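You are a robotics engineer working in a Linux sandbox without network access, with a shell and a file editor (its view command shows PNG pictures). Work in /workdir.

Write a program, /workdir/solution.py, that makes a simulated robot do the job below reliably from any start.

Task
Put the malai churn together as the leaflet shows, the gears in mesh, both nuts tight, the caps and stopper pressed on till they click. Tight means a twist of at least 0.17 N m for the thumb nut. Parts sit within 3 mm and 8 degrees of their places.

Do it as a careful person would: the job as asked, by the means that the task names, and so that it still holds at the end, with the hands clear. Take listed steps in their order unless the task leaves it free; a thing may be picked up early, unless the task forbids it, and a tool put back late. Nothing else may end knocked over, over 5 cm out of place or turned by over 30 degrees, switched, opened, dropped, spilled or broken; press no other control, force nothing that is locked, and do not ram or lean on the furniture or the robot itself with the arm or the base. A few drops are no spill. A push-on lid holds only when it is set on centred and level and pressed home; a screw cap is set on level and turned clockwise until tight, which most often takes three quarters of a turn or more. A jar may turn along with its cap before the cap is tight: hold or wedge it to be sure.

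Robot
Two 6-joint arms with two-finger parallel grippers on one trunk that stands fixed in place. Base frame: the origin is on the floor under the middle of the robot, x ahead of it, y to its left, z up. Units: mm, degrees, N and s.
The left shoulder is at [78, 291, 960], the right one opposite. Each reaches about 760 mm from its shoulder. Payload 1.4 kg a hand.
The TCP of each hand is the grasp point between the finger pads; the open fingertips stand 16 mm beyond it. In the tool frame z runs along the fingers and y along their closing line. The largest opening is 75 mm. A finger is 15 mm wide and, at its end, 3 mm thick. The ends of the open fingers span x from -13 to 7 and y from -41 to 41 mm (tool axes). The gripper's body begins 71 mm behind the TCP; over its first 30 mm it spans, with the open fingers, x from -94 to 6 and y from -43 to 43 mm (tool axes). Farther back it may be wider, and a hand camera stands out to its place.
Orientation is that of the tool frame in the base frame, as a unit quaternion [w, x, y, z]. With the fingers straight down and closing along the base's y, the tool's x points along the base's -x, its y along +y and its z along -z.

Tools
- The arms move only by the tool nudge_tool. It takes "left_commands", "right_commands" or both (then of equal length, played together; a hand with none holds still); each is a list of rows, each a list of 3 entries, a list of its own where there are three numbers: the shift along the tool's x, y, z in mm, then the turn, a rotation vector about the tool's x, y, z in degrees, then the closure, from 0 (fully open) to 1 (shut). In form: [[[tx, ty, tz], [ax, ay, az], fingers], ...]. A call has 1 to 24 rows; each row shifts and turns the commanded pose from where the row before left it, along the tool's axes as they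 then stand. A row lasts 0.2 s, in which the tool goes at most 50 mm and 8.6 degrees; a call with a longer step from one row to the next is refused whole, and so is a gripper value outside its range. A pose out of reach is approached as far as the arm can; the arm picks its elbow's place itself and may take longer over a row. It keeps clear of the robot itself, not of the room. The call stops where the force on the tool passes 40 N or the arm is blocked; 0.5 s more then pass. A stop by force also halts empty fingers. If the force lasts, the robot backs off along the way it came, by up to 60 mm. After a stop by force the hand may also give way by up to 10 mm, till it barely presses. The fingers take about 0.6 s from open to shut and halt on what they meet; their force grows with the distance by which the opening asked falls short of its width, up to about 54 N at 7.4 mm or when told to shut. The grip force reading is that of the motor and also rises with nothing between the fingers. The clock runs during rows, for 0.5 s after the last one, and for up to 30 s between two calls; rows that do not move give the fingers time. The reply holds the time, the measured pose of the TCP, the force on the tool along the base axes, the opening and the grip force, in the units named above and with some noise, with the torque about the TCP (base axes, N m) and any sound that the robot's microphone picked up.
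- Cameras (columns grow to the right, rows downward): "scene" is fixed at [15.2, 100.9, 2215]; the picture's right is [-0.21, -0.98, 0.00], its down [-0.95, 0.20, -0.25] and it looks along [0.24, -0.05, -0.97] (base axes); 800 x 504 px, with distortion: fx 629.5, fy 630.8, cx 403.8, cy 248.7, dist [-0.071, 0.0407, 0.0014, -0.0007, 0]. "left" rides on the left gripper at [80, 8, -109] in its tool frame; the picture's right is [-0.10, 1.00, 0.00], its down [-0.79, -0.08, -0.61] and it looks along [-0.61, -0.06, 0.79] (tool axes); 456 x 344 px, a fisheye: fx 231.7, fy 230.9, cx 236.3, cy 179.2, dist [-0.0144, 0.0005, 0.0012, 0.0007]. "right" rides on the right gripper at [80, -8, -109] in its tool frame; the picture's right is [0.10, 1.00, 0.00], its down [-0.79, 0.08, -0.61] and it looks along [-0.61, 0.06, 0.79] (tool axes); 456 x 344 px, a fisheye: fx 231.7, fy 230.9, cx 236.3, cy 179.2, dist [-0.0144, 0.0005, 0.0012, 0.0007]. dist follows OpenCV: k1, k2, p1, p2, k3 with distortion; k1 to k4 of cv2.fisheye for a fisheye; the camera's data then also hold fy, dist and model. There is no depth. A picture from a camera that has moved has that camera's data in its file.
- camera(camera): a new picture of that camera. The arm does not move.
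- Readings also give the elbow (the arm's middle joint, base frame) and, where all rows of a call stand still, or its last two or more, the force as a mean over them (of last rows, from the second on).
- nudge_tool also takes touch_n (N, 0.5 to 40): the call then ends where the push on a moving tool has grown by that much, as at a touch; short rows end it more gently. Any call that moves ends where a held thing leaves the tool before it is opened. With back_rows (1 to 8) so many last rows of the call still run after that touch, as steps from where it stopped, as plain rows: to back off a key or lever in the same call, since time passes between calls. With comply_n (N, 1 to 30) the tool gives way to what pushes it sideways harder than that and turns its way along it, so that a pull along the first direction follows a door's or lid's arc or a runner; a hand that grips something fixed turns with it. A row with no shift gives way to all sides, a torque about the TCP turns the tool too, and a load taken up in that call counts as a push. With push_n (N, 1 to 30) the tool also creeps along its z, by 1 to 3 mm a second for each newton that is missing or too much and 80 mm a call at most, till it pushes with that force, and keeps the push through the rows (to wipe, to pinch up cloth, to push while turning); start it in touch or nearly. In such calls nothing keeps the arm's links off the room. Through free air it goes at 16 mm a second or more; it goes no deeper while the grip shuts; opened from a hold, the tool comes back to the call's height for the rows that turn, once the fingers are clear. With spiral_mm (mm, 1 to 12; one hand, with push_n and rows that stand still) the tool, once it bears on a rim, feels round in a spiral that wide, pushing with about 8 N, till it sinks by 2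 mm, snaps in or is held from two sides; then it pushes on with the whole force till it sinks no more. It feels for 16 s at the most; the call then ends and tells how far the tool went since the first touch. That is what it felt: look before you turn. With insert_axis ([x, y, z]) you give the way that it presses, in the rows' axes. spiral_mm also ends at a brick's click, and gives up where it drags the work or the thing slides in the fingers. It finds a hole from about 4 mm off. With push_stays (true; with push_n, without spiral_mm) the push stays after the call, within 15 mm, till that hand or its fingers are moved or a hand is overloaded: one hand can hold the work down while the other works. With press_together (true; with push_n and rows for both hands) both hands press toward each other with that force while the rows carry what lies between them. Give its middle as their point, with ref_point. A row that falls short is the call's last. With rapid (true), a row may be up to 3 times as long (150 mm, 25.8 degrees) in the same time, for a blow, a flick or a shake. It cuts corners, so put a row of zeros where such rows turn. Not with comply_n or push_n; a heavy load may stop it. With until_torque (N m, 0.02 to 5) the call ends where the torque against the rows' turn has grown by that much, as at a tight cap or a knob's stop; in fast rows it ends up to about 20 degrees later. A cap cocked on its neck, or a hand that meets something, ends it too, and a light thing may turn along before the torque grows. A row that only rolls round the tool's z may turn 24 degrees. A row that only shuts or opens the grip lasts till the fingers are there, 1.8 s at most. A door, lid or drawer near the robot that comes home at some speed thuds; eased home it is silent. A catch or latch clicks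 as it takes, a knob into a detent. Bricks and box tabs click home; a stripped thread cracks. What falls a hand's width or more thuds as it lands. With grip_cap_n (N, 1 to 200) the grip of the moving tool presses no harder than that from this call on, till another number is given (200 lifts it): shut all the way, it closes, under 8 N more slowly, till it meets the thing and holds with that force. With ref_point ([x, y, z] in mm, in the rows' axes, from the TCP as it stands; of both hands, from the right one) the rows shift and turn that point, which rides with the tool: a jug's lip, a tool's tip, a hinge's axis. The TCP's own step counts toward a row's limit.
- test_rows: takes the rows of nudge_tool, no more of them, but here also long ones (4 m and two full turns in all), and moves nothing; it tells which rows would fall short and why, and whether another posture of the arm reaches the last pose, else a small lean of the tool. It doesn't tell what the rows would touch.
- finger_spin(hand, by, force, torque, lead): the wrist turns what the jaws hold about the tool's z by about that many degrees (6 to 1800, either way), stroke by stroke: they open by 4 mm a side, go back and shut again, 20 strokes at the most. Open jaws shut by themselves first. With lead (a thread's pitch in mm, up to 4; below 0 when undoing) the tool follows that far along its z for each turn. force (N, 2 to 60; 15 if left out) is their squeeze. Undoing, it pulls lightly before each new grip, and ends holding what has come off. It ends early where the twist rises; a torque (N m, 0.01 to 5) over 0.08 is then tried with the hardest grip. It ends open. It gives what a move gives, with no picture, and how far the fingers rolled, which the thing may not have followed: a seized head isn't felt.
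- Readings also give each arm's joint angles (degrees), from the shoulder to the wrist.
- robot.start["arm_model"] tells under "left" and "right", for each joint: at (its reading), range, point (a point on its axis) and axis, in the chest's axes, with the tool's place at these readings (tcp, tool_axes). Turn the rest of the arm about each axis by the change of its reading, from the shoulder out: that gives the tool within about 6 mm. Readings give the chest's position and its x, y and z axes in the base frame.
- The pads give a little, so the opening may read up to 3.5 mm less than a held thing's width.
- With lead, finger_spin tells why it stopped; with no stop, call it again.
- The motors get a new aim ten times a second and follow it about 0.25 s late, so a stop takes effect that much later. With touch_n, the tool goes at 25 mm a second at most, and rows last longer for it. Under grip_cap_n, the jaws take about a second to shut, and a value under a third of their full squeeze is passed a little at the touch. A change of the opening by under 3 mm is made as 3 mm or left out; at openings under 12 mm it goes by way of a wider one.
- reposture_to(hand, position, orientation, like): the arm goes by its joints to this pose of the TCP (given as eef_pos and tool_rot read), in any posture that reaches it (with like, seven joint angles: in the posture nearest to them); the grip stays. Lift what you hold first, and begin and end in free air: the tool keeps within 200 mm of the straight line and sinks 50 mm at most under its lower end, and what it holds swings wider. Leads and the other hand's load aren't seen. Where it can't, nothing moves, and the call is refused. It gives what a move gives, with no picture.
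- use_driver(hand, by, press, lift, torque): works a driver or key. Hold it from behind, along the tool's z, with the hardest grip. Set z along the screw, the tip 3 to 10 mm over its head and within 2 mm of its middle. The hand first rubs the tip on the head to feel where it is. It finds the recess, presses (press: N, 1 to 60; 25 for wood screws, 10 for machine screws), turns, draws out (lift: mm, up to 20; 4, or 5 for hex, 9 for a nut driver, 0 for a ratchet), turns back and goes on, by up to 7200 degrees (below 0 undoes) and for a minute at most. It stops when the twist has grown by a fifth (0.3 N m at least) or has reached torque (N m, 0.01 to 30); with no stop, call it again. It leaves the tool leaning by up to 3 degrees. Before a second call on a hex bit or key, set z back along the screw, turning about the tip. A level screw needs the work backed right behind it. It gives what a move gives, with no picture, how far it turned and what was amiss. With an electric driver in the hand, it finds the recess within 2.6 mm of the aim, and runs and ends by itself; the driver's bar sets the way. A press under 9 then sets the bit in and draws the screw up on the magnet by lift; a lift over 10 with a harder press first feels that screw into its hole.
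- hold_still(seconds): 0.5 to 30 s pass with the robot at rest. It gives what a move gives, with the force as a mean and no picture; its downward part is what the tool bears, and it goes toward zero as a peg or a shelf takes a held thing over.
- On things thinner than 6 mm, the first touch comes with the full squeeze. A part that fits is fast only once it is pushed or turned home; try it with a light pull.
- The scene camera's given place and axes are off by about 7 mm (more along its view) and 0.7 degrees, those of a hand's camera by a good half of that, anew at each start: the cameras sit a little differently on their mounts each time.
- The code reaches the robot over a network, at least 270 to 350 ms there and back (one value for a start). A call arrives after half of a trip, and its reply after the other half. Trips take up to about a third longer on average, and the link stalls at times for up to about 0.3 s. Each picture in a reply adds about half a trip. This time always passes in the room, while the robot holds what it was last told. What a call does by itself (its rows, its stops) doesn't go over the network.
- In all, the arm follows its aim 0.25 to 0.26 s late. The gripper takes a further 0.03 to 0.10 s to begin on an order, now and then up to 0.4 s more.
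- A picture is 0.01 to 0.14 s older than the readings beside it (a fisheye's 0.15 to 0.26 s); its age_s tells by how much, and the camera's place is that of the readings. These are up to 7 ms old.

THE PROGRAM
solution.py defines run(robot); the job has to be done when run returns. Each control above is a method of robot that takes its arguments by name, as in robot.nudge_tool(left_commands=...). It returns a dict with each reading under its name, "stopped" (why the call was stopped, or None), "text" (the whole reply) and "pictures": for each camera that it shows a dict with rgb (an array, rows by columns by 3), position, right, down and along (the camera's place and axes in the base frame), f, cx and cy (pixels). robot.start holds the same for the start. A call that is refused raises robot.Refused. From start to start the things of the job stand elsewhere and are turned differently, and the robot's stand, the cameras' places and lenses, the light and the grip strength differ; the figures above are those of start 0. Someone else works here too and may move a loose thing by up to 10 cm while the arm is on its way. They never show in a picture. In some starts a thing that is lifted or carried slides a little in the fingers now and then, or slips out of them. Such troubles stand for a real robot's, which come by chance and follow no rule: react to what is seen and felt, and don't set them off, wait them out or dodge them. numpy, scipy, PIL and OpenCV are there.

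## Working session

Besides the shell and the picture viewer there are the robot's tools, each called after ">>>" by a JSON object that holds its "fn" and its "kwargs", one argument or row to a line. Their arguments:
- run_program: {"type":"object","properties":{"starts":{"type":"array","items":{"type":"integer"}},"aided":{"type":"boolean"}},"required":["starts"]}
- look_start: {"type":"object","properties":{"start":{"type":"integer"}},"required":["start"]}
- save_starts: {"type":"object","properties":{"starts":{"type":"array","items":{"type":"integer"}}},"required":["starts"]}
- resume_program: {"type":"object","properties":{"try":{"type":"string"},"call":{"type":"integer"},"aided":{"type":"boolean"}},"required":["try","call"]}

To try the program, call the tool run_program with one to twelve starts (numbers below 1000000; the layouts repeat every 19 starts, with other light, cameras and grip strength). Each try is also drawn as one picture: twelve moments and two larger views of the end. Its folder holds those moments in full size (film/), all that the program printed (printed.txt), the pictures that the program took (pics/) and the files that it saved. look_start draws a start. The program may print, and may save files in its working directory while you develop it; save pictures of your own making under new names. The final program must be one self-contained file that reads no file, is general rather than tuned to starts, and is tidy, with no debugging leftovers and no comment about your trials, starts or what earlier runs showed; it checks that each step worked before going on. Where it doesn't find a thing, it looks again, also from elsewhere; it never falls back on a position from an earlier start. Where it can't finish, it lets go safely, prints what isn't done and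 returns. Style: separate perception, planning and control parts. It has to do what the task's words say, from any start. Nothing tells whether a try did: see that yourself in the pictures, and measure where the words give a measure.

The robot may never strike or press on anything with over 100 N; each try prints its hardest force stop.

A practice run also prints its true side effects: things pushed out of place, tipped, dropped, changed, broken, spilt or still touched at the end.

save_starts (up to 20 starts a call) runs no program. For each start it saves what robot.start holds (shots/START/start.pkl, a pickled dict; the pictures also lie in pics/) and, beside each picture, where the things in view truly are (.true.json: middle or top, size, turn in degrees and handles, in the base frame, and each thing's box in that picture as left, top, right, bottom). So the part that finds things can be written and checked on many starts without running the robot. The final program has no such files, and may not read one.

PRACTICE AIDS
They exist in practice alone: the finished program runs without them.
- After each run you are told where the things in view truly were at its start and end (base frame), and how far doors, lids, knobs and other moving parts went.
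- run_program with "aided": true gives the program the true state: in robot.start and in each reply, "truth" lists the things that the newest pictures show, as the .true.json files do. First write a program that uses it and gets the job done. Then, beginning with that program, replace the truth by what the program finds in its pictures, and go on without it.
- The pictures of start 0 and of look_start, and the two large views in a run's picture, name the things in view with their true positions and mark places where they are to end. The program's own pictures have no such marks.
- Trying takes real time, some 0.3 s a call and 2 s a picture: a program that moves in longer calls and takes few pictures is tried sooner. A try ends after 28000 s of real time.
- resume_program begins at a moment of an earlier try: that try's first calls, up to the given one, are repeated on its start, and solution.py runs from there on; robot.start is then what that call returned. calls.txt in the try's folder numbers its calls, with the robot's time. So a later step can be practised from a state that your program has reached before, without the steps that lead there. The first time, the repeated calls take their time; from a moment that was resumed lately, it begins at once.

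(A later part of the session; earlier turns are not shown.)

View /workdir/tmp/a.png

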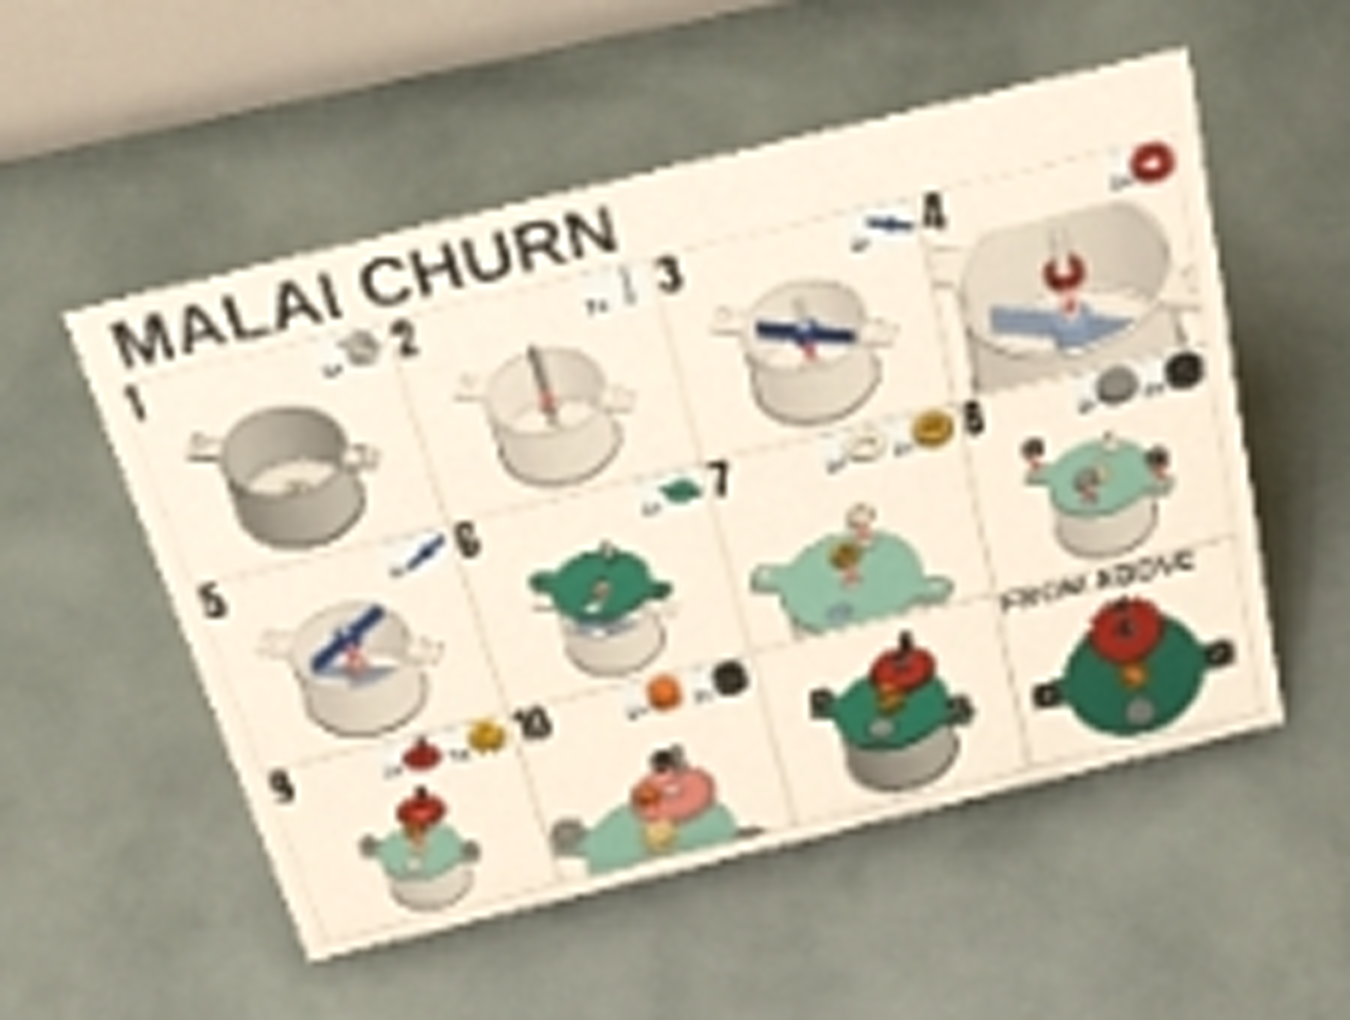

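View /workdir/tmp/b.png

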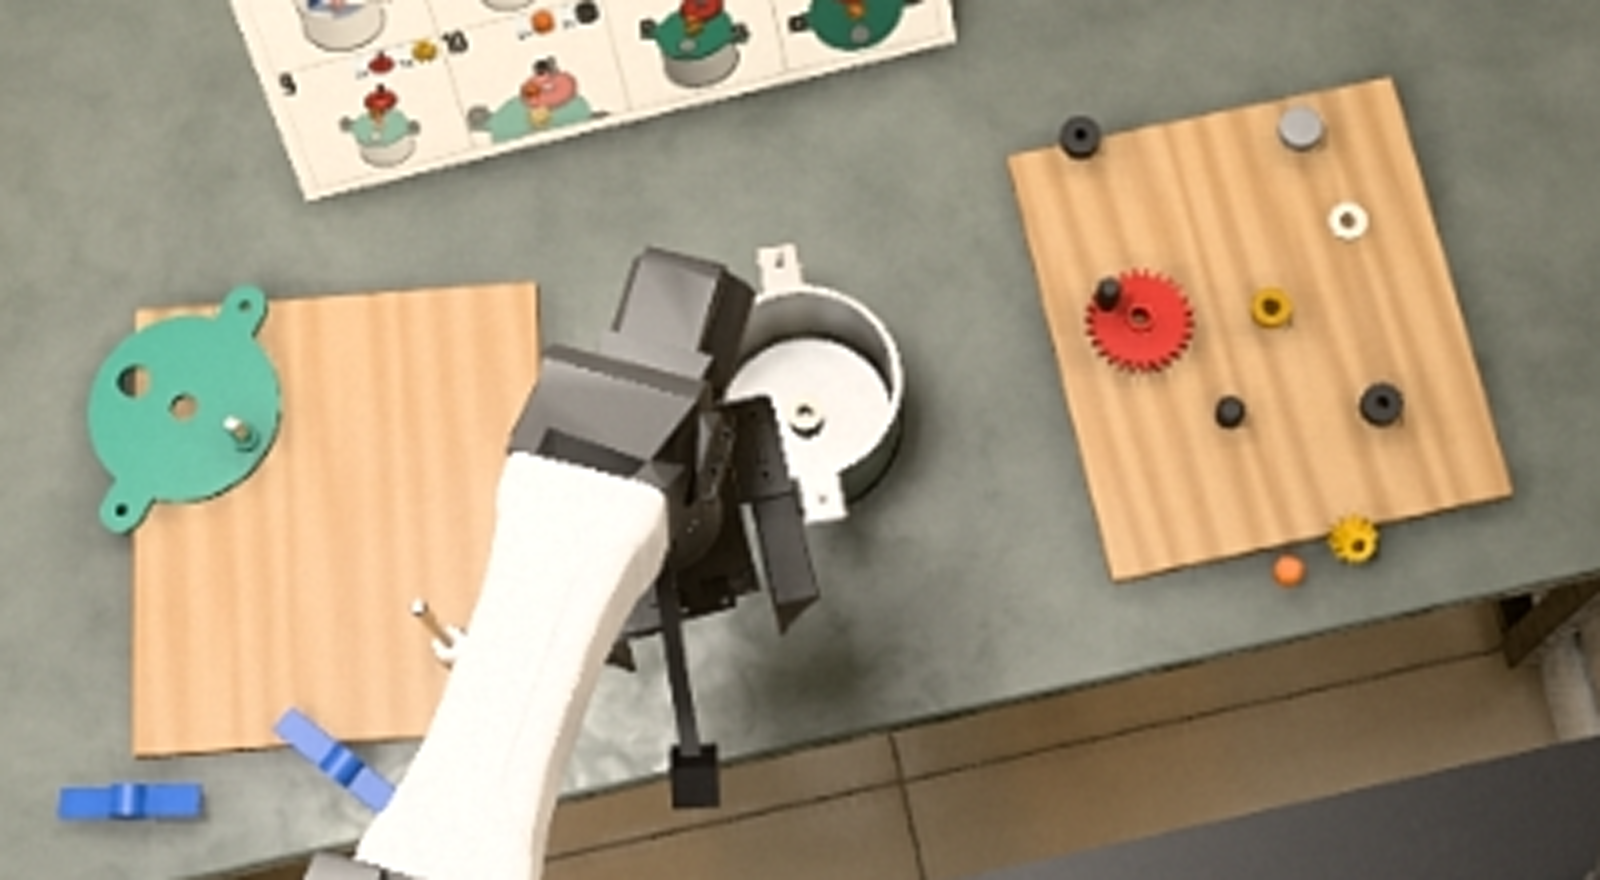

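```bash
cd /workdir; python3 -c "
import json
for s in range(19):
    d={}
    T=json.load(open(f'shots/{s}/pics/000_scene.true.json'))['things']
    print('---',s)
    for t in T:
        print('  %-15s'%t['name'],[int(x) for x in t['centre']],[int(x) for x in t['size']],'yaw',int(t['yaw']),'tilt',t['tilt'],[int(x) for x in t['foot_top_z']], {k:v for k,v in t.items() if k not in ('name','centre','size','yaw','tilt','foot_top_z','box')} or '')
"
```

```text
--- 0
  churn pot       [466, 73, 792] [170, 114, 104] yaw 178 tilt 0 [740, 844] 
  churn spindle   [370, 305, 810] [18, 18, 120] yaw -98 tilt 0 [750, 870] 
  churn paddle    [317, 383, 751] [90, 22, 18] yaw -140 tilt 90 [731, 770] 
  churn paddle    [323, 510, 751] [90, 22, 18] yaw -102 tilt 90 [731, 770] 
  paddle spacer   [464, 241, 754] [20, 20, 8] yaw 150 tilt 0 [750, 758] 
  churn lid       [554, 442, 769] [172, 118, 37] yaw 140 tilt 0 [750, 787] 
  brass bush      [470, -218, 757] [24, 24, 14] yaw -141 tilt 0 [750, 764] 
  small gear      [319, -231, 755] [27, 28, 18] yaw 2 tilt 39 [740, 771] 
  thrust ring     [517, -281, 752] [23, 23, 4] yaw -73 tilt 0 [750, 754] 
  crank gear      [481, -139, 771] [66, 66, 42] yaw -35 tilt 0 [750, 792] 
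  axle cap        [412, -178, 757] [18, 18, 15] yaw 89 tilt 0 [750, 765] 
  spindle cap     [311, -189, 747] [16, 16, 15] yaw 47 tilt 0 [740, 755] 
  filler stopper  [580, -266, 758] [27, 27, 16] yaw -159 tilt 0 [750, 766] 
  thumb nut       [396, -268, 757] [25, 25, 15] yaw -164 tilt 0 [750, 765] 
  thumb nut       [604, -131, 757] [25, 25, 15] yaw -16 tilt 0 [750, 765] 
  paddle board    [470, 361, 754] [250, 280, 29] yaw -98 tilt 0 [740, 769] 
--- 1
  churn pot       [385, -15, 792] [170, 114, 104] yaw -114 tilt 0 [740, 844] 
  churn spindle   [328, 205, 810] [18, 18, 120] yaw -91 tilt 0 [750, 870] 
  churn paddle    [342, 365, 759] [90, 22, 18] yaw 68 tilt 0 [750, 768] 
  churn paddle    [259, 358, 749] [90, 22, 18] yaw 94 tilt 0 [740, 758] 
  paddle spacer   [354, 239, 754] [20, 20, 8] yaw 47 tilt 0 [750, 758] 
  churn lid       [574, 319, 767] [172, 118, 37] yaw -79 tilt 8 [737, 796] 
  brass bush      [392, -272, 757] [24, 24, 14] yaw -78 tilt 0 [750, 764] 
  small gear      [314, -392, 759] [27, 28, 18] yaw 93 tilt 0 [750, 768] 
  thrust ring     [271, -330, 748] [23, 23, 4] yaw -165 tilt 36 [739, 758] 
  crank gear      [487, -255, 771] [66, 66, 42] yaw -90 tilt 0 [750, 792] 
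  axle cap        [582, -225, 747] [18, 18, 15] yaw 60 tilt 180 [740, 755] 
  spindle cap     [474, -311, 757] [16, 16, 15] yaw 70 tilt 0 [750, 765] 
  filler stopper  [409, -332, 758] [27, 27, 16] yaw -175 tilt 0 [750, 766] 
  thumb nut       [528, -388, 757] [25, 25, 15] yaw 57 tilt 0 [750, 765] 
  thumb nut       [329, -334, 757] [25, 25, 15] yaw 76 tilt 0 [750, 765] 
  gear board      [417, -310, 745] [250, 280, 10] yaw -90 tilt 0 [740, 750] 
--- 2
  churn pot       [310, 119, 792] [170, 114, 104] yaw 151 tilt 0 [740, 844] 
  churn spindle   [278, 287, 810] [18, 18, 120] yaw -86 tilt 0 [750, 870] 
  churn paddle    [216, 385, 758] [90, 22, 18] yaw -13 tilt 12 [739, 777] 
  churn paddle    [427, 275, 759] [90, 22, 18] yaw 173 tilt 0 [750, 768] 
  paddle spacer   [219, 444, 754] [20, 20, 8] yaw 66 tilt 0 [750, 758] 
  churn lid       [513, 422, 767] [172, 118, 37] yaw 58 tilt 8 [734, 800] 
  brass bush      [344, -254, 757] [24, 24, 14] yaw -35 tilt 0 [750, 764] 
  small gear      [216, -140, 754] [27, 28, 18] yaw 50 tilt 27 [737, 771] 
  thrust ring     [509, -127, 750] [23, 23, 4] yaw 179 tilt 53 [740, 761] 
  crank gear      [412, -156, 771] [66, 66, 42] yaw 46 tilt 0 [750, 792] 
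  axle cap        [316, -147, 757] [18, 18, 15] yaw 103 tilt 0 [750, 765] 
  spindle cap     [531, -262, 747] [16, 16, 15] yaw 85 tilt 180 [740, 755] 
  filler stopper  [271, -270, 758] [27, 27, 16] yaw 66 tilt 0 [750, 766] 
  thumb nut       [502, -225, 757] [25, 25, 15] yaw -1 tilt 0 [750, 765] 
  thumb nut       [459, -293, 757] [25, 25, 15] yaw 103 tilt 0 [750, 765] 
  gear board      [367, -210, 745] [250, 280, 10] yaw -90 tilt 0 [740, 750] 
--- 3
  churn pot       [486, 119, 792] [170, 114, 104] yaw -28 tilt 0 [740, 844] 
  churn spindle   [373, 361, 810] [18, 18, 120] yaw -92 tilt 0 [750, 870] 
  churn paddle    [300, 459, 751] [90, 22, 18] yaw 80 tilt 90 [731, 770] 
  churn paddle    [438, 575, 751] [90, 22, 18] yaw -141 tilt 90 [731, 770] 
  paddle spacer   [334, 276, 744] [20, 20, 8] yaw 168 tilt 0 [740, 748] 
  churn lid       [553, 343, 769] [172, 118, 37] yaw -171 tilt 0 [750, 787] 
  brass bush      [469, -152, 757] [24, 24, 14] yaw -10 tilt 0 [750, 764] 
  small gear      [421, -65, 759] [27, 28, 18] yaw 61 tilt 0 [750, 768] 
  thrust ring     [423, -177, 752] [23, 23, 4] yaw 72 tilt 0 [750, 754] 
  crank gear      [317, -130, 769] [66, 66, 42] yaw 94 tilt 15 [739, 799] 
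  axle cap        [600, -102, 757] [18, 18, 15] yaw -104 tilt 0 [750, 765] 
  spindle cap     [387, -182, 757] [16, 16, 15] yaw 5 tilt 0 [750, 765] 
  filler stopper  [391, -241, 758] [27, 27, 16] yaw 150 tilt 0 [750, 766] 
  thumb nut       [389, -140, 757] [25, 25, 15] yaw -27 tilt 0 [750, 765] 
  thumb nut       [601, -250, 757] [25, 25, 15] yaw -41 tilt 0 [750, 765] 
  gear board      [467, -160, 745] [250, 280, 10] yaw -90 tilt 0 [740, 750] 
--- 4
  churn pot       [396, 43, 792] [170, 114, 104] yaw -43 tilt 0 [740, 844] 
  churn spindle   [337, 266, 810] [18, 18, 120] yaw -90 tilt 0 [750, 870] 
  churn paddle    [262, 431, 751] [90, 22, 18] yaw 116 tilt 90 [731, 770] 
  churn paddle    [347, 431, 759] [90, 22, 18] yaw 88 tilt 0 [750, 768] 
  paddle spacer   [422, 455, 754] [20, 20, 8] yaw 98 tilt 0 [750, 758] 
  churn lid       [494, 337, 769] [172, 118, 37] yaw -90 tilt 0 [750, 787] 
  brass bush      [405, -334, 757] [24, 24, 14] yaw 164 tilt 0 [750, 764] 
  small gear      [410, -198, 759] [27, 28, 18] yaw 94 tilt 0 [750, 768] 
  thrust ring     [474, -279, 752] [23, 23, 4] yaw 29 tilt 0 [750, 754] 
  crank gear      [549, -227, 771] [66, 66, 42] yaw -113 tilt 0 [750, 792] 
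  axle cap        [263, -317, 747] [18, 18, 15] yaw -82 tilt 0 [740, 755] 
  spindle cap     [382, -257, 757] [16, 16, 15] yaw -89 tilt 0 [750, 765] 
  filler stopper  [322, -334, 758] [27, 27, 16] yaw -152 tilt 0 [750, 766] 
  thumb nut       [313, -215, 757] [25, 25, 15] yaw 119 tilt 0 [750, 765] 
  thumb nut       [419, -291, 757] [25, 25, 15] yaw -160 tilt 0 [750, 765] 
  gear board      [422, -244, 745] [250, 280, 10] yaw -89 tilt 0 [740, 750] 
--- 5
  churn pot       [430, 27, 792] [170, 114, 104] yaw 164 tilt 0 [740, 844] 
  churn spindle   [346, 256, 810] [18, 18, 120] yaw -88 tilt 0 [750, 870] 
  churn paddle    [320, 395, 759] [90, 22, 18] yaw 85 tilt 0 [750, 768] 
  churn paddle    [547, 405, 759] [90, 22, 18] yaw -143 tilt 0 [750, 768] 
  paddle spacer   [259, 240, 744] [20, 20, 8] yaw -162 tilt 0 [740, 748] 
  churn lid       [528, 243, 769] [172, 118, 37] yaw 92 tilt 0 [750, 787] 
  brass bush      [257, -195, 751] [24, 24, 14] yaw -84 tilt 90 [735, 767] 
  small gear      [258, -293, 755] [27, 28, 18] yaw 67 tilt 39 [737, 773] 
  thrust ring     [436, -252, 752] [23, 23, 4] yaw -113 tilt 0 [750, 754] 
  crank gear      [467, -204, 771] [66, 66, 42] yaw 168 tilt 0 [750, 792] 
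  axle cap        [365, -222, 757] [18, 18, 15] yaw -72 tilt 0 [750, 765] 
  spindle cap     [308, -215, 757] [16, 16, 15] yaw -140 tilt 0 [750, 765] 
  filler stopper  [312, -317, 758] [27, 27, 16] yaw -13 tilt 0 [750, 766] 
  thumb nut       [445, -333, 757] [25, 25, 15] yaw -75 tilt 0 [750, 765] 
  thumb nut       [559, -315, 752] [25, 25, 15] yaw -91 tilt 90 [735, 768] 
  gear board      [408, -243, 745] [250, 280, 10] yaw -92 tilt 0 [740, 750] 
--- 6
  churn pot       [398, 57, 792] [170, 114, 104] yaw -7 tilt 0 [740, 844] 
  churn spindle   [323, 270, 810] [18, 18, 120] yaw -98 tilt 0 [750, 870] 
  churn paddle    [293, 471, 758] [90, 22, 18] yaw -11 tilt 12 [739, 776] 
  churn paddle    [278, 393, 749] [90, 22, 18] yaw -103 tilt 0 [740, 758] 
  paddle spacer   [249, 247, 744] [20, 20, 8] yaw 96 tilt 180 [740, 748] 
  churn lid       [455, 418, 769] [172, 118, 37] yaw 163 tilt 0 [750, 787] 
  brass bush      [264, -157, 757] [24, 24, 14] yaw 60 tilt 0 [750, 764] 
  small gear      [397, -185, 759] [27, 28, 18] yaw -24 tilt 0 [750, 768] 
  thrust ring     [372, -182, 752] [23, 23, 4] yaw 98 tilt 0 [750, 754] 
  crank gear      [467, -177, 771] [66, 66, 42] yaw 89 tilt 0 [750, 792] 
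  axle cap        [352, -245, 757] [18, 18, 15] yaw -28 tilt 0 [750, 765] 
  spindle cap     [353, -285, 757] [16, 16, 15] yaw -77 tilt 0 [750, 765] 
  filler stopper  [260, -297, 751] [27, 27, 16] yaw -29 tilt 36 [734, 768] 
  thumb nut       [469, -297, 757] [25, 25, 15] yaw 40 tilt 0 [750, 765] 
  thumb nut       [321, -188, 757] [25, 25, 15] yaw 174 tilt 0 [750, 765] 
  gear board      [406, -211, 745] [250, 280, 10] yaw -86 tilt 0 [740, 750] 
--- 7
  churn pot       [456, -51, 792] [170, 114, 104] yaw 19 tilt 0 [740, 844] 
  churn spindle   [305, 169, 810] [18, 18, 120] yaw -92 tilt 0 [750, 870] 
  churn paddle    [280, 241, 759] [90, 22, 18] yaw -26 tilt 0 [750, 768] 
  churn paddle    [456, 123, 759] [90, 22, 18] yaw -166 tilt 0 [750, 768] 
  paddle spacer   [361, 198, 754] [20, 20, 8] yaw 69 tilt 0 [750, 758] 
  churn lid       [543, 294, 768] [172, 118, 37] yaw -21 tilt 7 [738, 799] 
  brass bush      [343, -412, 757] [24, 24, 14] yaw -159 tilt 0 [750, 764] 
  small gear      [264, -391, 749] [27, 28, 18] yaw 28 tilt 0 [740, 758] 
  thrust ring     [407, -424, 752] [23, 23, 4] yaw 144 tilt 0 [750, 754] 
  crank gear      [341, -274, 771] [66, 66, 42] yaw -171 tilt 0 [750, 792] 
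  axle cap        [444, -344, 757] [18, 18, 15] yaw 15 tilt 0 [750, 765] 
  spindle cap     [374, -364, 757] [16, 16, 15] yaw 121 tilt 0 [750, 765] 
  filler stopper  [437, -287, 758] [27, 27, 16] yaw 91 tilt 0 [750, 766] 
  thumb nut       [543, -269, 757] [25, 25, 15] yaw 95 tilt 0 [750, 765] 
  thumb nut       [508, -316, 757] [25, 25, 15] yaw -77 tilt 0 [750, 765] 
  gear board      [441, -339, 745] [250, 280, 10] yaw -92 tilt 0 [740, 750] 
--- 8
  churn pot       [393, 57, 792] [170, 114, 104] yaw 23 tilt 0 [740, 844] 
  churn spindle   [315, 278, 810] [18, 18, 120] yaw -102 tilt 0 [750, 870] 
  churn paddle    [282, 313, 759] [90, 22, 18] yaw 77 tilt 0 [750, 768] 
  churn paddle    [386, 376, 759] [90, 22, 18] yaw -102 tilt 0 [750, 768] 
  paddle spacer   [620, 115, 744] [20, 20, 8] yaw 124 tilt 180 [740, 748] 
  churn lid       [529, 327, 769] [172, 118, 37] yaw -171 tilt 0 [750, 787] 
  brass bush      [261, -318, 751] [24, 24, 14] yaw 88 tilt 90 [735, 767] 
  small gear      [357, -302, 759] [27, 28, 18] yaw -98 tilt 0 [750, 768] 
  thrust ring     [363, -180, 752] [23, 23, 4] yaw 161 tilt 0 [750, 754] 
  crank gear      [457, -244, 771] [66, 66, 42] yaw -161 tilt 0 [750, 792] 
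  axle cap        [386, -355, 757] [18, 18, 15] yaw 141 tilt 0 [750, 765] 
  spindle cap     [523, -206, 757] [16, 16, 15] yaw 92 tilt 0 [750, 765] 
  filler stopper  [561, -304, 752] [27, 27, 16] yaw 60 tilt 51 [732, 771] 
  thumb nut       [275, -244, 757] [25, 25, 15] yaw 162 tilt 0 [750, 765] 
  thumb nut       [534, -243, 757] [25, 25, 15] yaw -180 tilt 0 [750, 765] 
  gear board      [410, -272, 745] [250, 280, 10] yaw -88 tilt 0 [740, 750] 
--- 9
  churn pot       [431, 4, 792] [170, 114, 104] yaw 35 tilt 0 [740, 844] 
  churn spindle   [391, 237, 810] [18, 18, 120] yaw -87 tilt 0 [750, 870] 
  churn paddle    [331, 175, 749] [90, 22, 18] yaw 108 tilt 0 [740, 758] 
  churn paddle    [447, 223, 759] [90, 22, 18] yaw 121 tilt 0 [750, 768] 
  paddle spacer   [308, 386, 744] [20, 20, 8] yaw 20 tilt 0 [740, 748] 
  churn lid       [621, 363, 768] [172, 118, 37] yaw 132 tilt 9 [734, 802] 
  brass bush      [570, -274, 757] [24, 24, 14] yaw -39 tilt 0 [750, 764] 
  small gear      [473, -194, 759] [27, 28, 18] yaw -69 tilt 0 [750, 768] 
  thrust ring     [435, -354, 752] [23, 23, 4] yaw 169 tilt 0 [750, 754] 
  crank gear      [590, -173, 771] [66, 66, 42] yaw 147 tilt 0 [750, 792] 
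  axle cap        [313, -164, 749] [18, 18, 15] yaw 92 tilt 88 [736, 761] 
  spindle cap     [312, -222, 747] [16, 16, 15] yaw -50 tilt 0 [740, 755] 
  filler stopper  [420, -244, 758] [27, 27, 16] yaw -102 tilt 0 [750, 766] 
  thumb nut       [359, -350, 757] [25, 25, 15] yaw 0 tilt 0 [750, 765] 
  thumb nut       [437, -306, 757] [25, 25, 15] yaw -142 tilt 0 [750, 765] 
  gear board      [467, -260, 745] [250, 280, 10] yaw -90 tilt 0 [740, 750] 
--- 10
  churn pot       [379, -3, 792] [170, 114, 104] yaw 5 tilt 0 [740, 844] 
  churn spindle   [277, 250, 810] [18, 18, 120] yaw -90 tilt 0 [750, 870] 
  churn paddle    [429, 424, 759] [90, 22, 18] yaw 65 tilt 0 [750, 768] 
  churn paddle    [194, 294, 751] [90, 22, 18] yaw 100 tilt 90 [731, 770] 
  paddle spacer   [265, 189, 750] [20, 20, 8] yaw -131 tilt 44 [737, 762] 
  churn lid       [395, 245, 769] [172, 118, 37] yaw -62 tilt 0 [750, 787] 
  brass bush      [378, -203, 757] [24, 24, 14] yaw 108 tilt 0 [750, 764] 
  small gear      [221, -293, 759] [27, 28, 18] yaw 70 tilt 0 [750, 768] 
  thrust ring     [383, -300, 752] [23, 23, 4] yaw 67 tilt 0 [750, 754] 
  crank gear      [460, -202, 771] [66, 66, 42] yaw 61 tilt 0 [750, 792] 
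  axle cap        [400, -347, 757] [18, 18, 15] yaw -19 tilt 0 [750, 765] 
  spindle cap     [506, -293, 747] [16, 16, 15] yaw -158 tilt 180 [740, 755] 
  filler stopper  [370, -255, 758] [27, 27, 16] yaw 1 tilt 0 [750, 766] 
  thumb nut       [232, -355, 757] [25, 25, 15] yaw -94 tilt 0 [750, 765] 
  thumb nut       [297, -334, 757] [25, 25, 15] yaw -21 tilt 0 [750, 765] 
  gear board      [339, -288, 745] [250, 280, 10] yaw -92 tilt 0 [740, 750] 
--- 11
  churn pot       [479, 50, 792] [170, 114, 104] yaw 143 tilt 0 [740, 844] 
  churn spindle   [439, 337, 810] [18, 18, 120] yaw -83 tilt 0 [750, 870] 
  churn paddle    [369, 268, 751] [90, 22, 18] yaw 62 tilt 90 [731, 770] 
  churn paddle    [446, 476, 759] [90, 22, 18] yaw 152 tilt 0 [750, 768] 
  paddle spacer   [616, 334, 754] [20, 20, 8] yaw -153 tilt 0 [750, 758] 
  churn lid       [606, 448, 769] [172, 118, 37] yaw -172 tilt 0 [750, 787] 
  brass bush      [506, -133, 757] [24, 24, 14] yaw 21 tilt 0 [750, 764] 
  small gear      [431, -230, 759] [27, 28, 18] yaw -69 tilt 0 [750, 768] 
  thrust ring     [417, -205, 752] [23, 23, 4] yaw -91 tilt 0 [750, 754] 
  crank gear      [588, -163, 771] [66, 66, 42] yaw -91 tilt 0 [750, 792] 
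  axle cap        [648, -209, 757] [18, 18, 15] yaw 45 tilt 0 [750, 765] 
  spindle cap     [510, -208, 757] [16, 16, 15] yaw 7 tilt 0 [750, 765] 
  filler stopper  [398, -153, 758] [27, 27, 16] yaw -176 tilt 0 [750, 766] 
  thumb nut       [633, -297, 757] [25, 25, 15] yaw -59 tilt 0 [750, 765] 
  thumb nut       [462, -289, 757] [25, 25, 15] yaw 2 tilt 0 [750, 765] 
  gear board      [517, -217, 745] [250, 280, 10] yaw -91 tilt 0 [740, 750] 
--- 12
  churn pot       [363, 14, 792] [170, 114, 104] yaw -145 tilt 0 [740, 844] 
  churn spindle   [249, 200, 810] [18, 18, 120] yaw -92 tilt 0 [750, 870] 
  churn paddle    [211, 266, 759] [90, 22, 18] yaw -144 tilt 0 [750, 768] 
  churn paddle    [302, 308, 759] [90, 22, 18] yaw -92 tilt 0 [750, 768] 
  paddle spacer   [269, 415, 744] [20, 20, 8] yaw 89 tilt 180 [740, 748] 
  churn lid       [493, 318, 767] [172, 118, 37] yaw -134 tilt 8 [734, 800] 
  brass bush      [397, -363, 757] [24, 24, 14] yaw -119 tilt 0 [750, 764] 
  small gear      [455, -311, 759] [27, 28, 18] yaw 29 tilt 0 [750, 768] 
  thrust ring     [213, -369, 742] [23, 23, 4] yaw -158 tilt 0 [740, 744] 
  crank gear      [490, -229, 771] [66, 66, 42] yaw 30 tilt 0 [750, 792] 
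  axle cap        [399, -307, 757] [18, 18, 15] yaw 101 tilt 0 [750, 765] 
  spindle cap     [235, -281, 757] [16, 16, 15] yaw 116 tilt 0 [750, 765] 
  filler stopper  [344, -286, 758] [27, 27, 16] yaw 66 tilt 0 [750, 766] 
  thumb nut       [278, -312, 757] [25, 25, 15] yaw 175 tilt 0 [750, 765] 
  thumb nut       [493, -369, 757] [25, 25, 15] yaw -46 tilt 0 [750, 765] 
  gear board      [366, -303, 745] [250, 280, 10] yaw -91 tilt 0 [740, 750] 
--- 13
  churn pot       [490, 30, 792] [170, 114, 104] yaw -22 tilt 0 [740, 844] 
  churn spindle   [398, 278, 810] [18, 18, 120] yaw -98 tilt 0 [750, 870] 
  churn paddle    [389, 436, 759] [90, 22, 18] yaw 41 tilt 0 [750, 768] 
  churn paddle    [460, 355, 759] [90, 22, 18] yaw -98 tilt 0 [750, 768] 
  paddle spacer   [497, 232, 754] [20, 20, 8] yaw -30 tilt 0 [750, 758] 
  churn lid       [580, 430, 769] [172, 118, 37] yaw -103 tilt 0 [750, 787] 
  brass bush      [541, -198, 757] [24, 24, 14] yaw -61 tilt 0 [750, 764] 
  small gear      [459, -326, 759] [27, 28, 18] yaw 176 tilt 0 [750, 768] 
  thrust ring     [475, -239, 752] [23, 23, 4] yaw -123 tilt 0 [750, 754] 
  crank gear      [635, -189, 771] [66, 66, 42] yaw -63 tilt 0 [750, 792] 
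  axle cap        [377, -276, 747] [18, 18, 15] yaw -111 tilt 180 [740, 755] 
  spindle cap     [472, -191, 757] [16, 16, 15] yaw -90 tilt 0 [750, 765] 
  filler stopper  [561, -272, 758] [27, 27, 16] yaw 171 tilt 0 [750, 766] 
  thumb nut       [408, -232, 757] [25, 25, 15] yaw -14 tilt 0 [750, 765] 
  thumb nut       [658, -329, 757] [25, 25, 15] yaw 34 tilt 0 [750, 765] 
  paddle board    [496, 336, 754] [250, 280, 29] yaw -98 tilt 0 [740, 769] 
--- 14
  churn pot       [463, 107, 792] [170, 114, 104] yaw -148 tilt 0 [740, 844] 
  churn spindle   [398, 322, 810] [18, 18, 120] yaw -87 tilt 0 [750, 870] 
  churn paddle    [335, 429, 758] [90, 22, 18] yaw 137 tilt 16 [738, 777] 
  churn paddle    [357, 269, 759] [90, 22, 18] yaw -2 tilt 0 [750, 768] 
  paddle spacer   [512, 286, 754] [20, 20, 8] yaw -54 tilt 0 [750, 758] 
  churn lid       [610, 431, 769] [172, 118, 37] yaw 6 tilt 0 [750, 787] 
  brass bush      [423, -179, 757] [24, 24, 14] yaw -15 tilt 0 [750, 764] 
  small gear      [542, -262, 759] [27, 28, 18] yaw -14 tilt 0 [750, 768] 
  thrust ring     [452, -304, 752] [23, 23, 4] yaw 111 tilt 0 [750, 754] 
  crank gear      [318, -188, 768] [66, 66, 42] yaw 5 tilt 14 [739, 798] 
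  axle cap        [572, -137, 757] [18, 18, 15] yaw 151 tilt 0 [750, 765] 
  spindle cap     [527, -130, 757] [16, 16, 15] yaw -68 tilt 0 [750, 765] 
  filler stopper  [467, -193, 758] [27, 27, 16] yaw 59 tilt 0 [750, 766] 
  thumb nut       [432, -247, 757] [25, 25, 15] yaw -177 tilt 0 [750, 765] 
  thumb nut       [588, -217, 757] [25, 25, 15] yaw -54 tilt 0 [750, 765] 
  gear board      [469, -216, 745] [250, 280, 10] yaw -94 tilt 0 [740, 750] 
--- 15
  churn pot       [427, -53, 792] [170, 114, 104] yaw -175 tilt 0 [740, 844] 
  churn spindle   [327, 150, 810] [18, 18, 120] yaw -90 tilt 0 [750, 870] 
  churn paddle    [388, 157, 759] [90, 22, 18] yaw 71 tilt 0 [750, 768] 
  churn paddle    [257, 315, 749] [90, 22, 18] yaw 113 tilt 0 [740, 758] 
  paddle spacer   [258, 222, 744] [20, 20, 8] yaw 162 tilt 0 [740, 748] 
  churn lid       [390, 356, 767] [172, 118, 37] yaw 175 tilt 9 [739, 796] 
  brass bush      [262, -311, 747] [24, 24, 14] yaw -175 tilt 0 [740, 754] 
  small gear      [402, -447, 759] [27, 28, 18] yaw -119 tilt 0 [750, 768] 
  thrust ring     [345, -369, 752] [23, 23, 4] yaw -48 tilt 0 [750, 754] 
  crank gear      [454, -335, 771] [66, 66, 42] yaw -9 tilt 0 [750, 792] 
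  axle cap        [236, -433, 749] [18, 18, 15] yaw -103 tilt 88 [736, 761] 
  spindle cap     [288, -395, 757] [16, 16, 15] yaw -142 tilt 0 [750, 765] 
  filler stopper  [544, -317, 758] [27, 27, 16] yaw 90 tilt 0 [750, 766] 
  thumb nut       [268, -366, 752] [25, 25, 15] yaw 91 tilt 90 [735, 768] 
  thumb nut       [527, -371, 757] [25, 25, 15] yaw 84 tilt 0 [750, 765] 
  paddle board    [417, 220, 754] [250, 280, 29] yaw -90 tilt 0 [740, 769] 
--- 16
  churn pot       [474, 25, 792] [170, 114, 104] yaw 17 tilt 0 [740, 844] 
  churn spindle   [377, 250, 810] [18, 18, 120] yaw -90 tilt 0 [750, 870] 
  churn paddle    [510, 174, 756] [90, 22, 18] yaw -108 tilt 9 [740, 772] 
  churn paddle    [329, 307, 759] [90, 22, 18] yaw -18 tilt 0 [750, 768] 
  paddle spacer   [344, 464, 744] [20, 20, 8] yaw 44 tilt 0 [740, 748] 
  churn lid       [548, 401, 769] [172, 118, 37] yaw -103 tilt 0 [750, 787] 
  brass bush      [447, -234, 757] [24, 24, 14] yaw -116 tilt 0 [750, 764] 
  small gear      [600, -204, 759] [27, 28, 18] yaw 65 tilt 0 [750, 768] 
  thrust ring     [532, -227, 752] [23, 23, 4] yaw -134 tilt 0 [750, 754] 
  crank gear      [309, -294, 767] [66, 66, 42] yaw -168 tilt 12 [739, 796] 
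  axle cap        [554, -308, 757] [18, 18, 15] yaw 31 tilt 0 [750, 765] 
  spindle cap     [449, -316, 757] [16, 16, 15] yaw 81 tilt 0 [750, 765] 
  filler stopper  [495, -286, 758] [27, 27, 16] yaw -137 tilt 0 [750, 766] 
  thumb nut       [401, -304, 757] [25, 25, 15] yaw 67 tilt 0 [750, 765] 
  thumb nut       [593, -267, 757] [25, 25, 15] yaw -107 tilt 0 [750, 765] 
  gear board      [469, -295, 745] [250, 280, 10] yaw -90 tilt 0 [740, 750] 
--- 17
  churn pot       [251, 104, 792] [170, 114, 104] yaw -125 tilt 0 [740, 844] 
  churn spindle   [243, 377, 810] [18, 18, 120] yaw -80 tilt 0 [750, 870] 
  churn paddle    [188, 441, 759] [90, 22, 18] yaw 28 tilt 0 [750, 768] 
  churn paddle    [233, 560, 759] [90, 22, 18] yaw 126 tilt 0 [750, 768] 
  paddle spacer   [323, 348, 754] [20, 20, 8] yaw -94 tilt 0 [750, 758] 
  churn lid       [388, 530, 769] [172, 118, 37] yaw -166 tilt 0 [750, 787] 
  brass bush      [298, -166, 757] [24, 24, 14] yaw 61 tilt 0 [750, 764] 
  small gear      [331, -107, 759] [27, 28, 18] yaw -142 tilt 0 [750, 768] 
  thrust ring     [245, -77, 752] [23, 23, 4] yaw -72 tilt 0 [750, 754] 
  crank gear      [411, -132, 771] [66, 66, 42] yaw -139 tilt 0 [750, 792] 
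  axle cap        [418, -215, 757] [18, 18, 15] yaw -91 tilt 0 [750, 765] 
  spindle cap     [167, -162, 747] [16, 16, 15] yaw -100 tilt 0 [740, 755] 
  filler stopper  [305, -216, 758] [27, 27, 16] yaw -95 tilt 0 [750, 766] 
  thumb nut       [257, -145, 757] [25, 25, 15] yaw -107 tilt 0 [750, 765] 
  thumb nut       [456, -250, 757] [25, 25, 15] yaw 39 tilt 0 [750, 765] 
  gear board      [340, -153, 745] [250, 280, 10] yaw -95 tilt 0 [740, 750] 
--- 18
  churn pot       [329, -29, 792] [170, 114, 104] yaw -48 tilt 0 [740, 844] 
  churn spindle   [267, 169, 810] [18, 18, 120] yaw -89 tilt 0 [750, 870] 
  churn paddle    [355, 346, 759] [90, 22, 18] yaw -16 tilt 0 [750, 768] 
  churn paddle    [193, 159, 751] [90, 22, 18] yaw 113 tilt 90 [731, 770] 
  paddle spacer   [523, 152, 744] [20, 20, 8] yaw 177 tilt 0 [740, 748] 
  churn lid       [412, 201, 769] [172, 118, 37] yaw 98 tilt 0 [750, 787] 
  brass bush      [271, -226, 757] [24, 24, 14] yaw -85 tilt 0 [750, 764] 
  small gear      [508, -236, 759] [27, 28, 18] yaw -118 tilt 0 [750, 768] 
  thrust ring     [234, -285, 751] [23, 23, 4] yaw 97 tilt 55 [739, 762] 
  crank gear      [506, -338, 771] [66, 66, 42] yaw 62 tilt 0 [750, 792] 
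  axle cap        [422, -260, 757] [18, 18, 15] yaw 158 tilt 0 [750, 765] 
  spindle cap     [246, -343, 757] [16, 16, 15] yaw -171 tilt 0 [750, 765] 
  filler stopper  [297, -395, 758] [27, 27, 16] yaw 134 tilt 0 [750, 766] 
  thumb nut       [335, -341, 757] [25, 25, 15] yaw 176 tilt 0 [750, 765] 
  thumb nut       [286, -349, 757] [25, 25, 15] yaw 78 tilt 0 [750, 765] 
  gear board      [378, -298, 745] [250, 280, 10] yaw -85 tilt 0 [740, 750] 
```

```bash
cd /workdir; python3 -c "
import cv2, numpy as np
ims=[cv2.imread(f'shots/{s}/pics/000_scene.png') for s in range(19)]
print([i.shape for i in ims])
for k in range(0,19,6):
    L=ims[k:k+6]
    L=[cv2.putText(cv2.resize(i,(800,504)).copy(),str(k+j),(10,30),0,1,(0,0,255),2) for j,i in enumerate(L)]
    while len(L)<6: L.append(np.zeros_like(L[0]))
    cv2.imwrite(f'tmp/m{k//6}.png',np.vstack([np.hstack(L[0:2]),np.hstack(L[2:4]),np.hstack(L[4:6])]))
"
```

```text
[(504, 800, 3), (504, 800, 3), (504, 800, 3), (504, 800, 3), (504, 800, 3), (504, 800, 3), (504, 800, 3), (504, 800, 3), (504, 800, 3), (504, 800, 3), (504, 800, 3), (504, 800, 3), (504, 800, 3), (504, 800, 3), (504, 800, 3), (504, 800, 3), (504, 800, 3), (504, 800, 3), (504, 800, 3)]
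```

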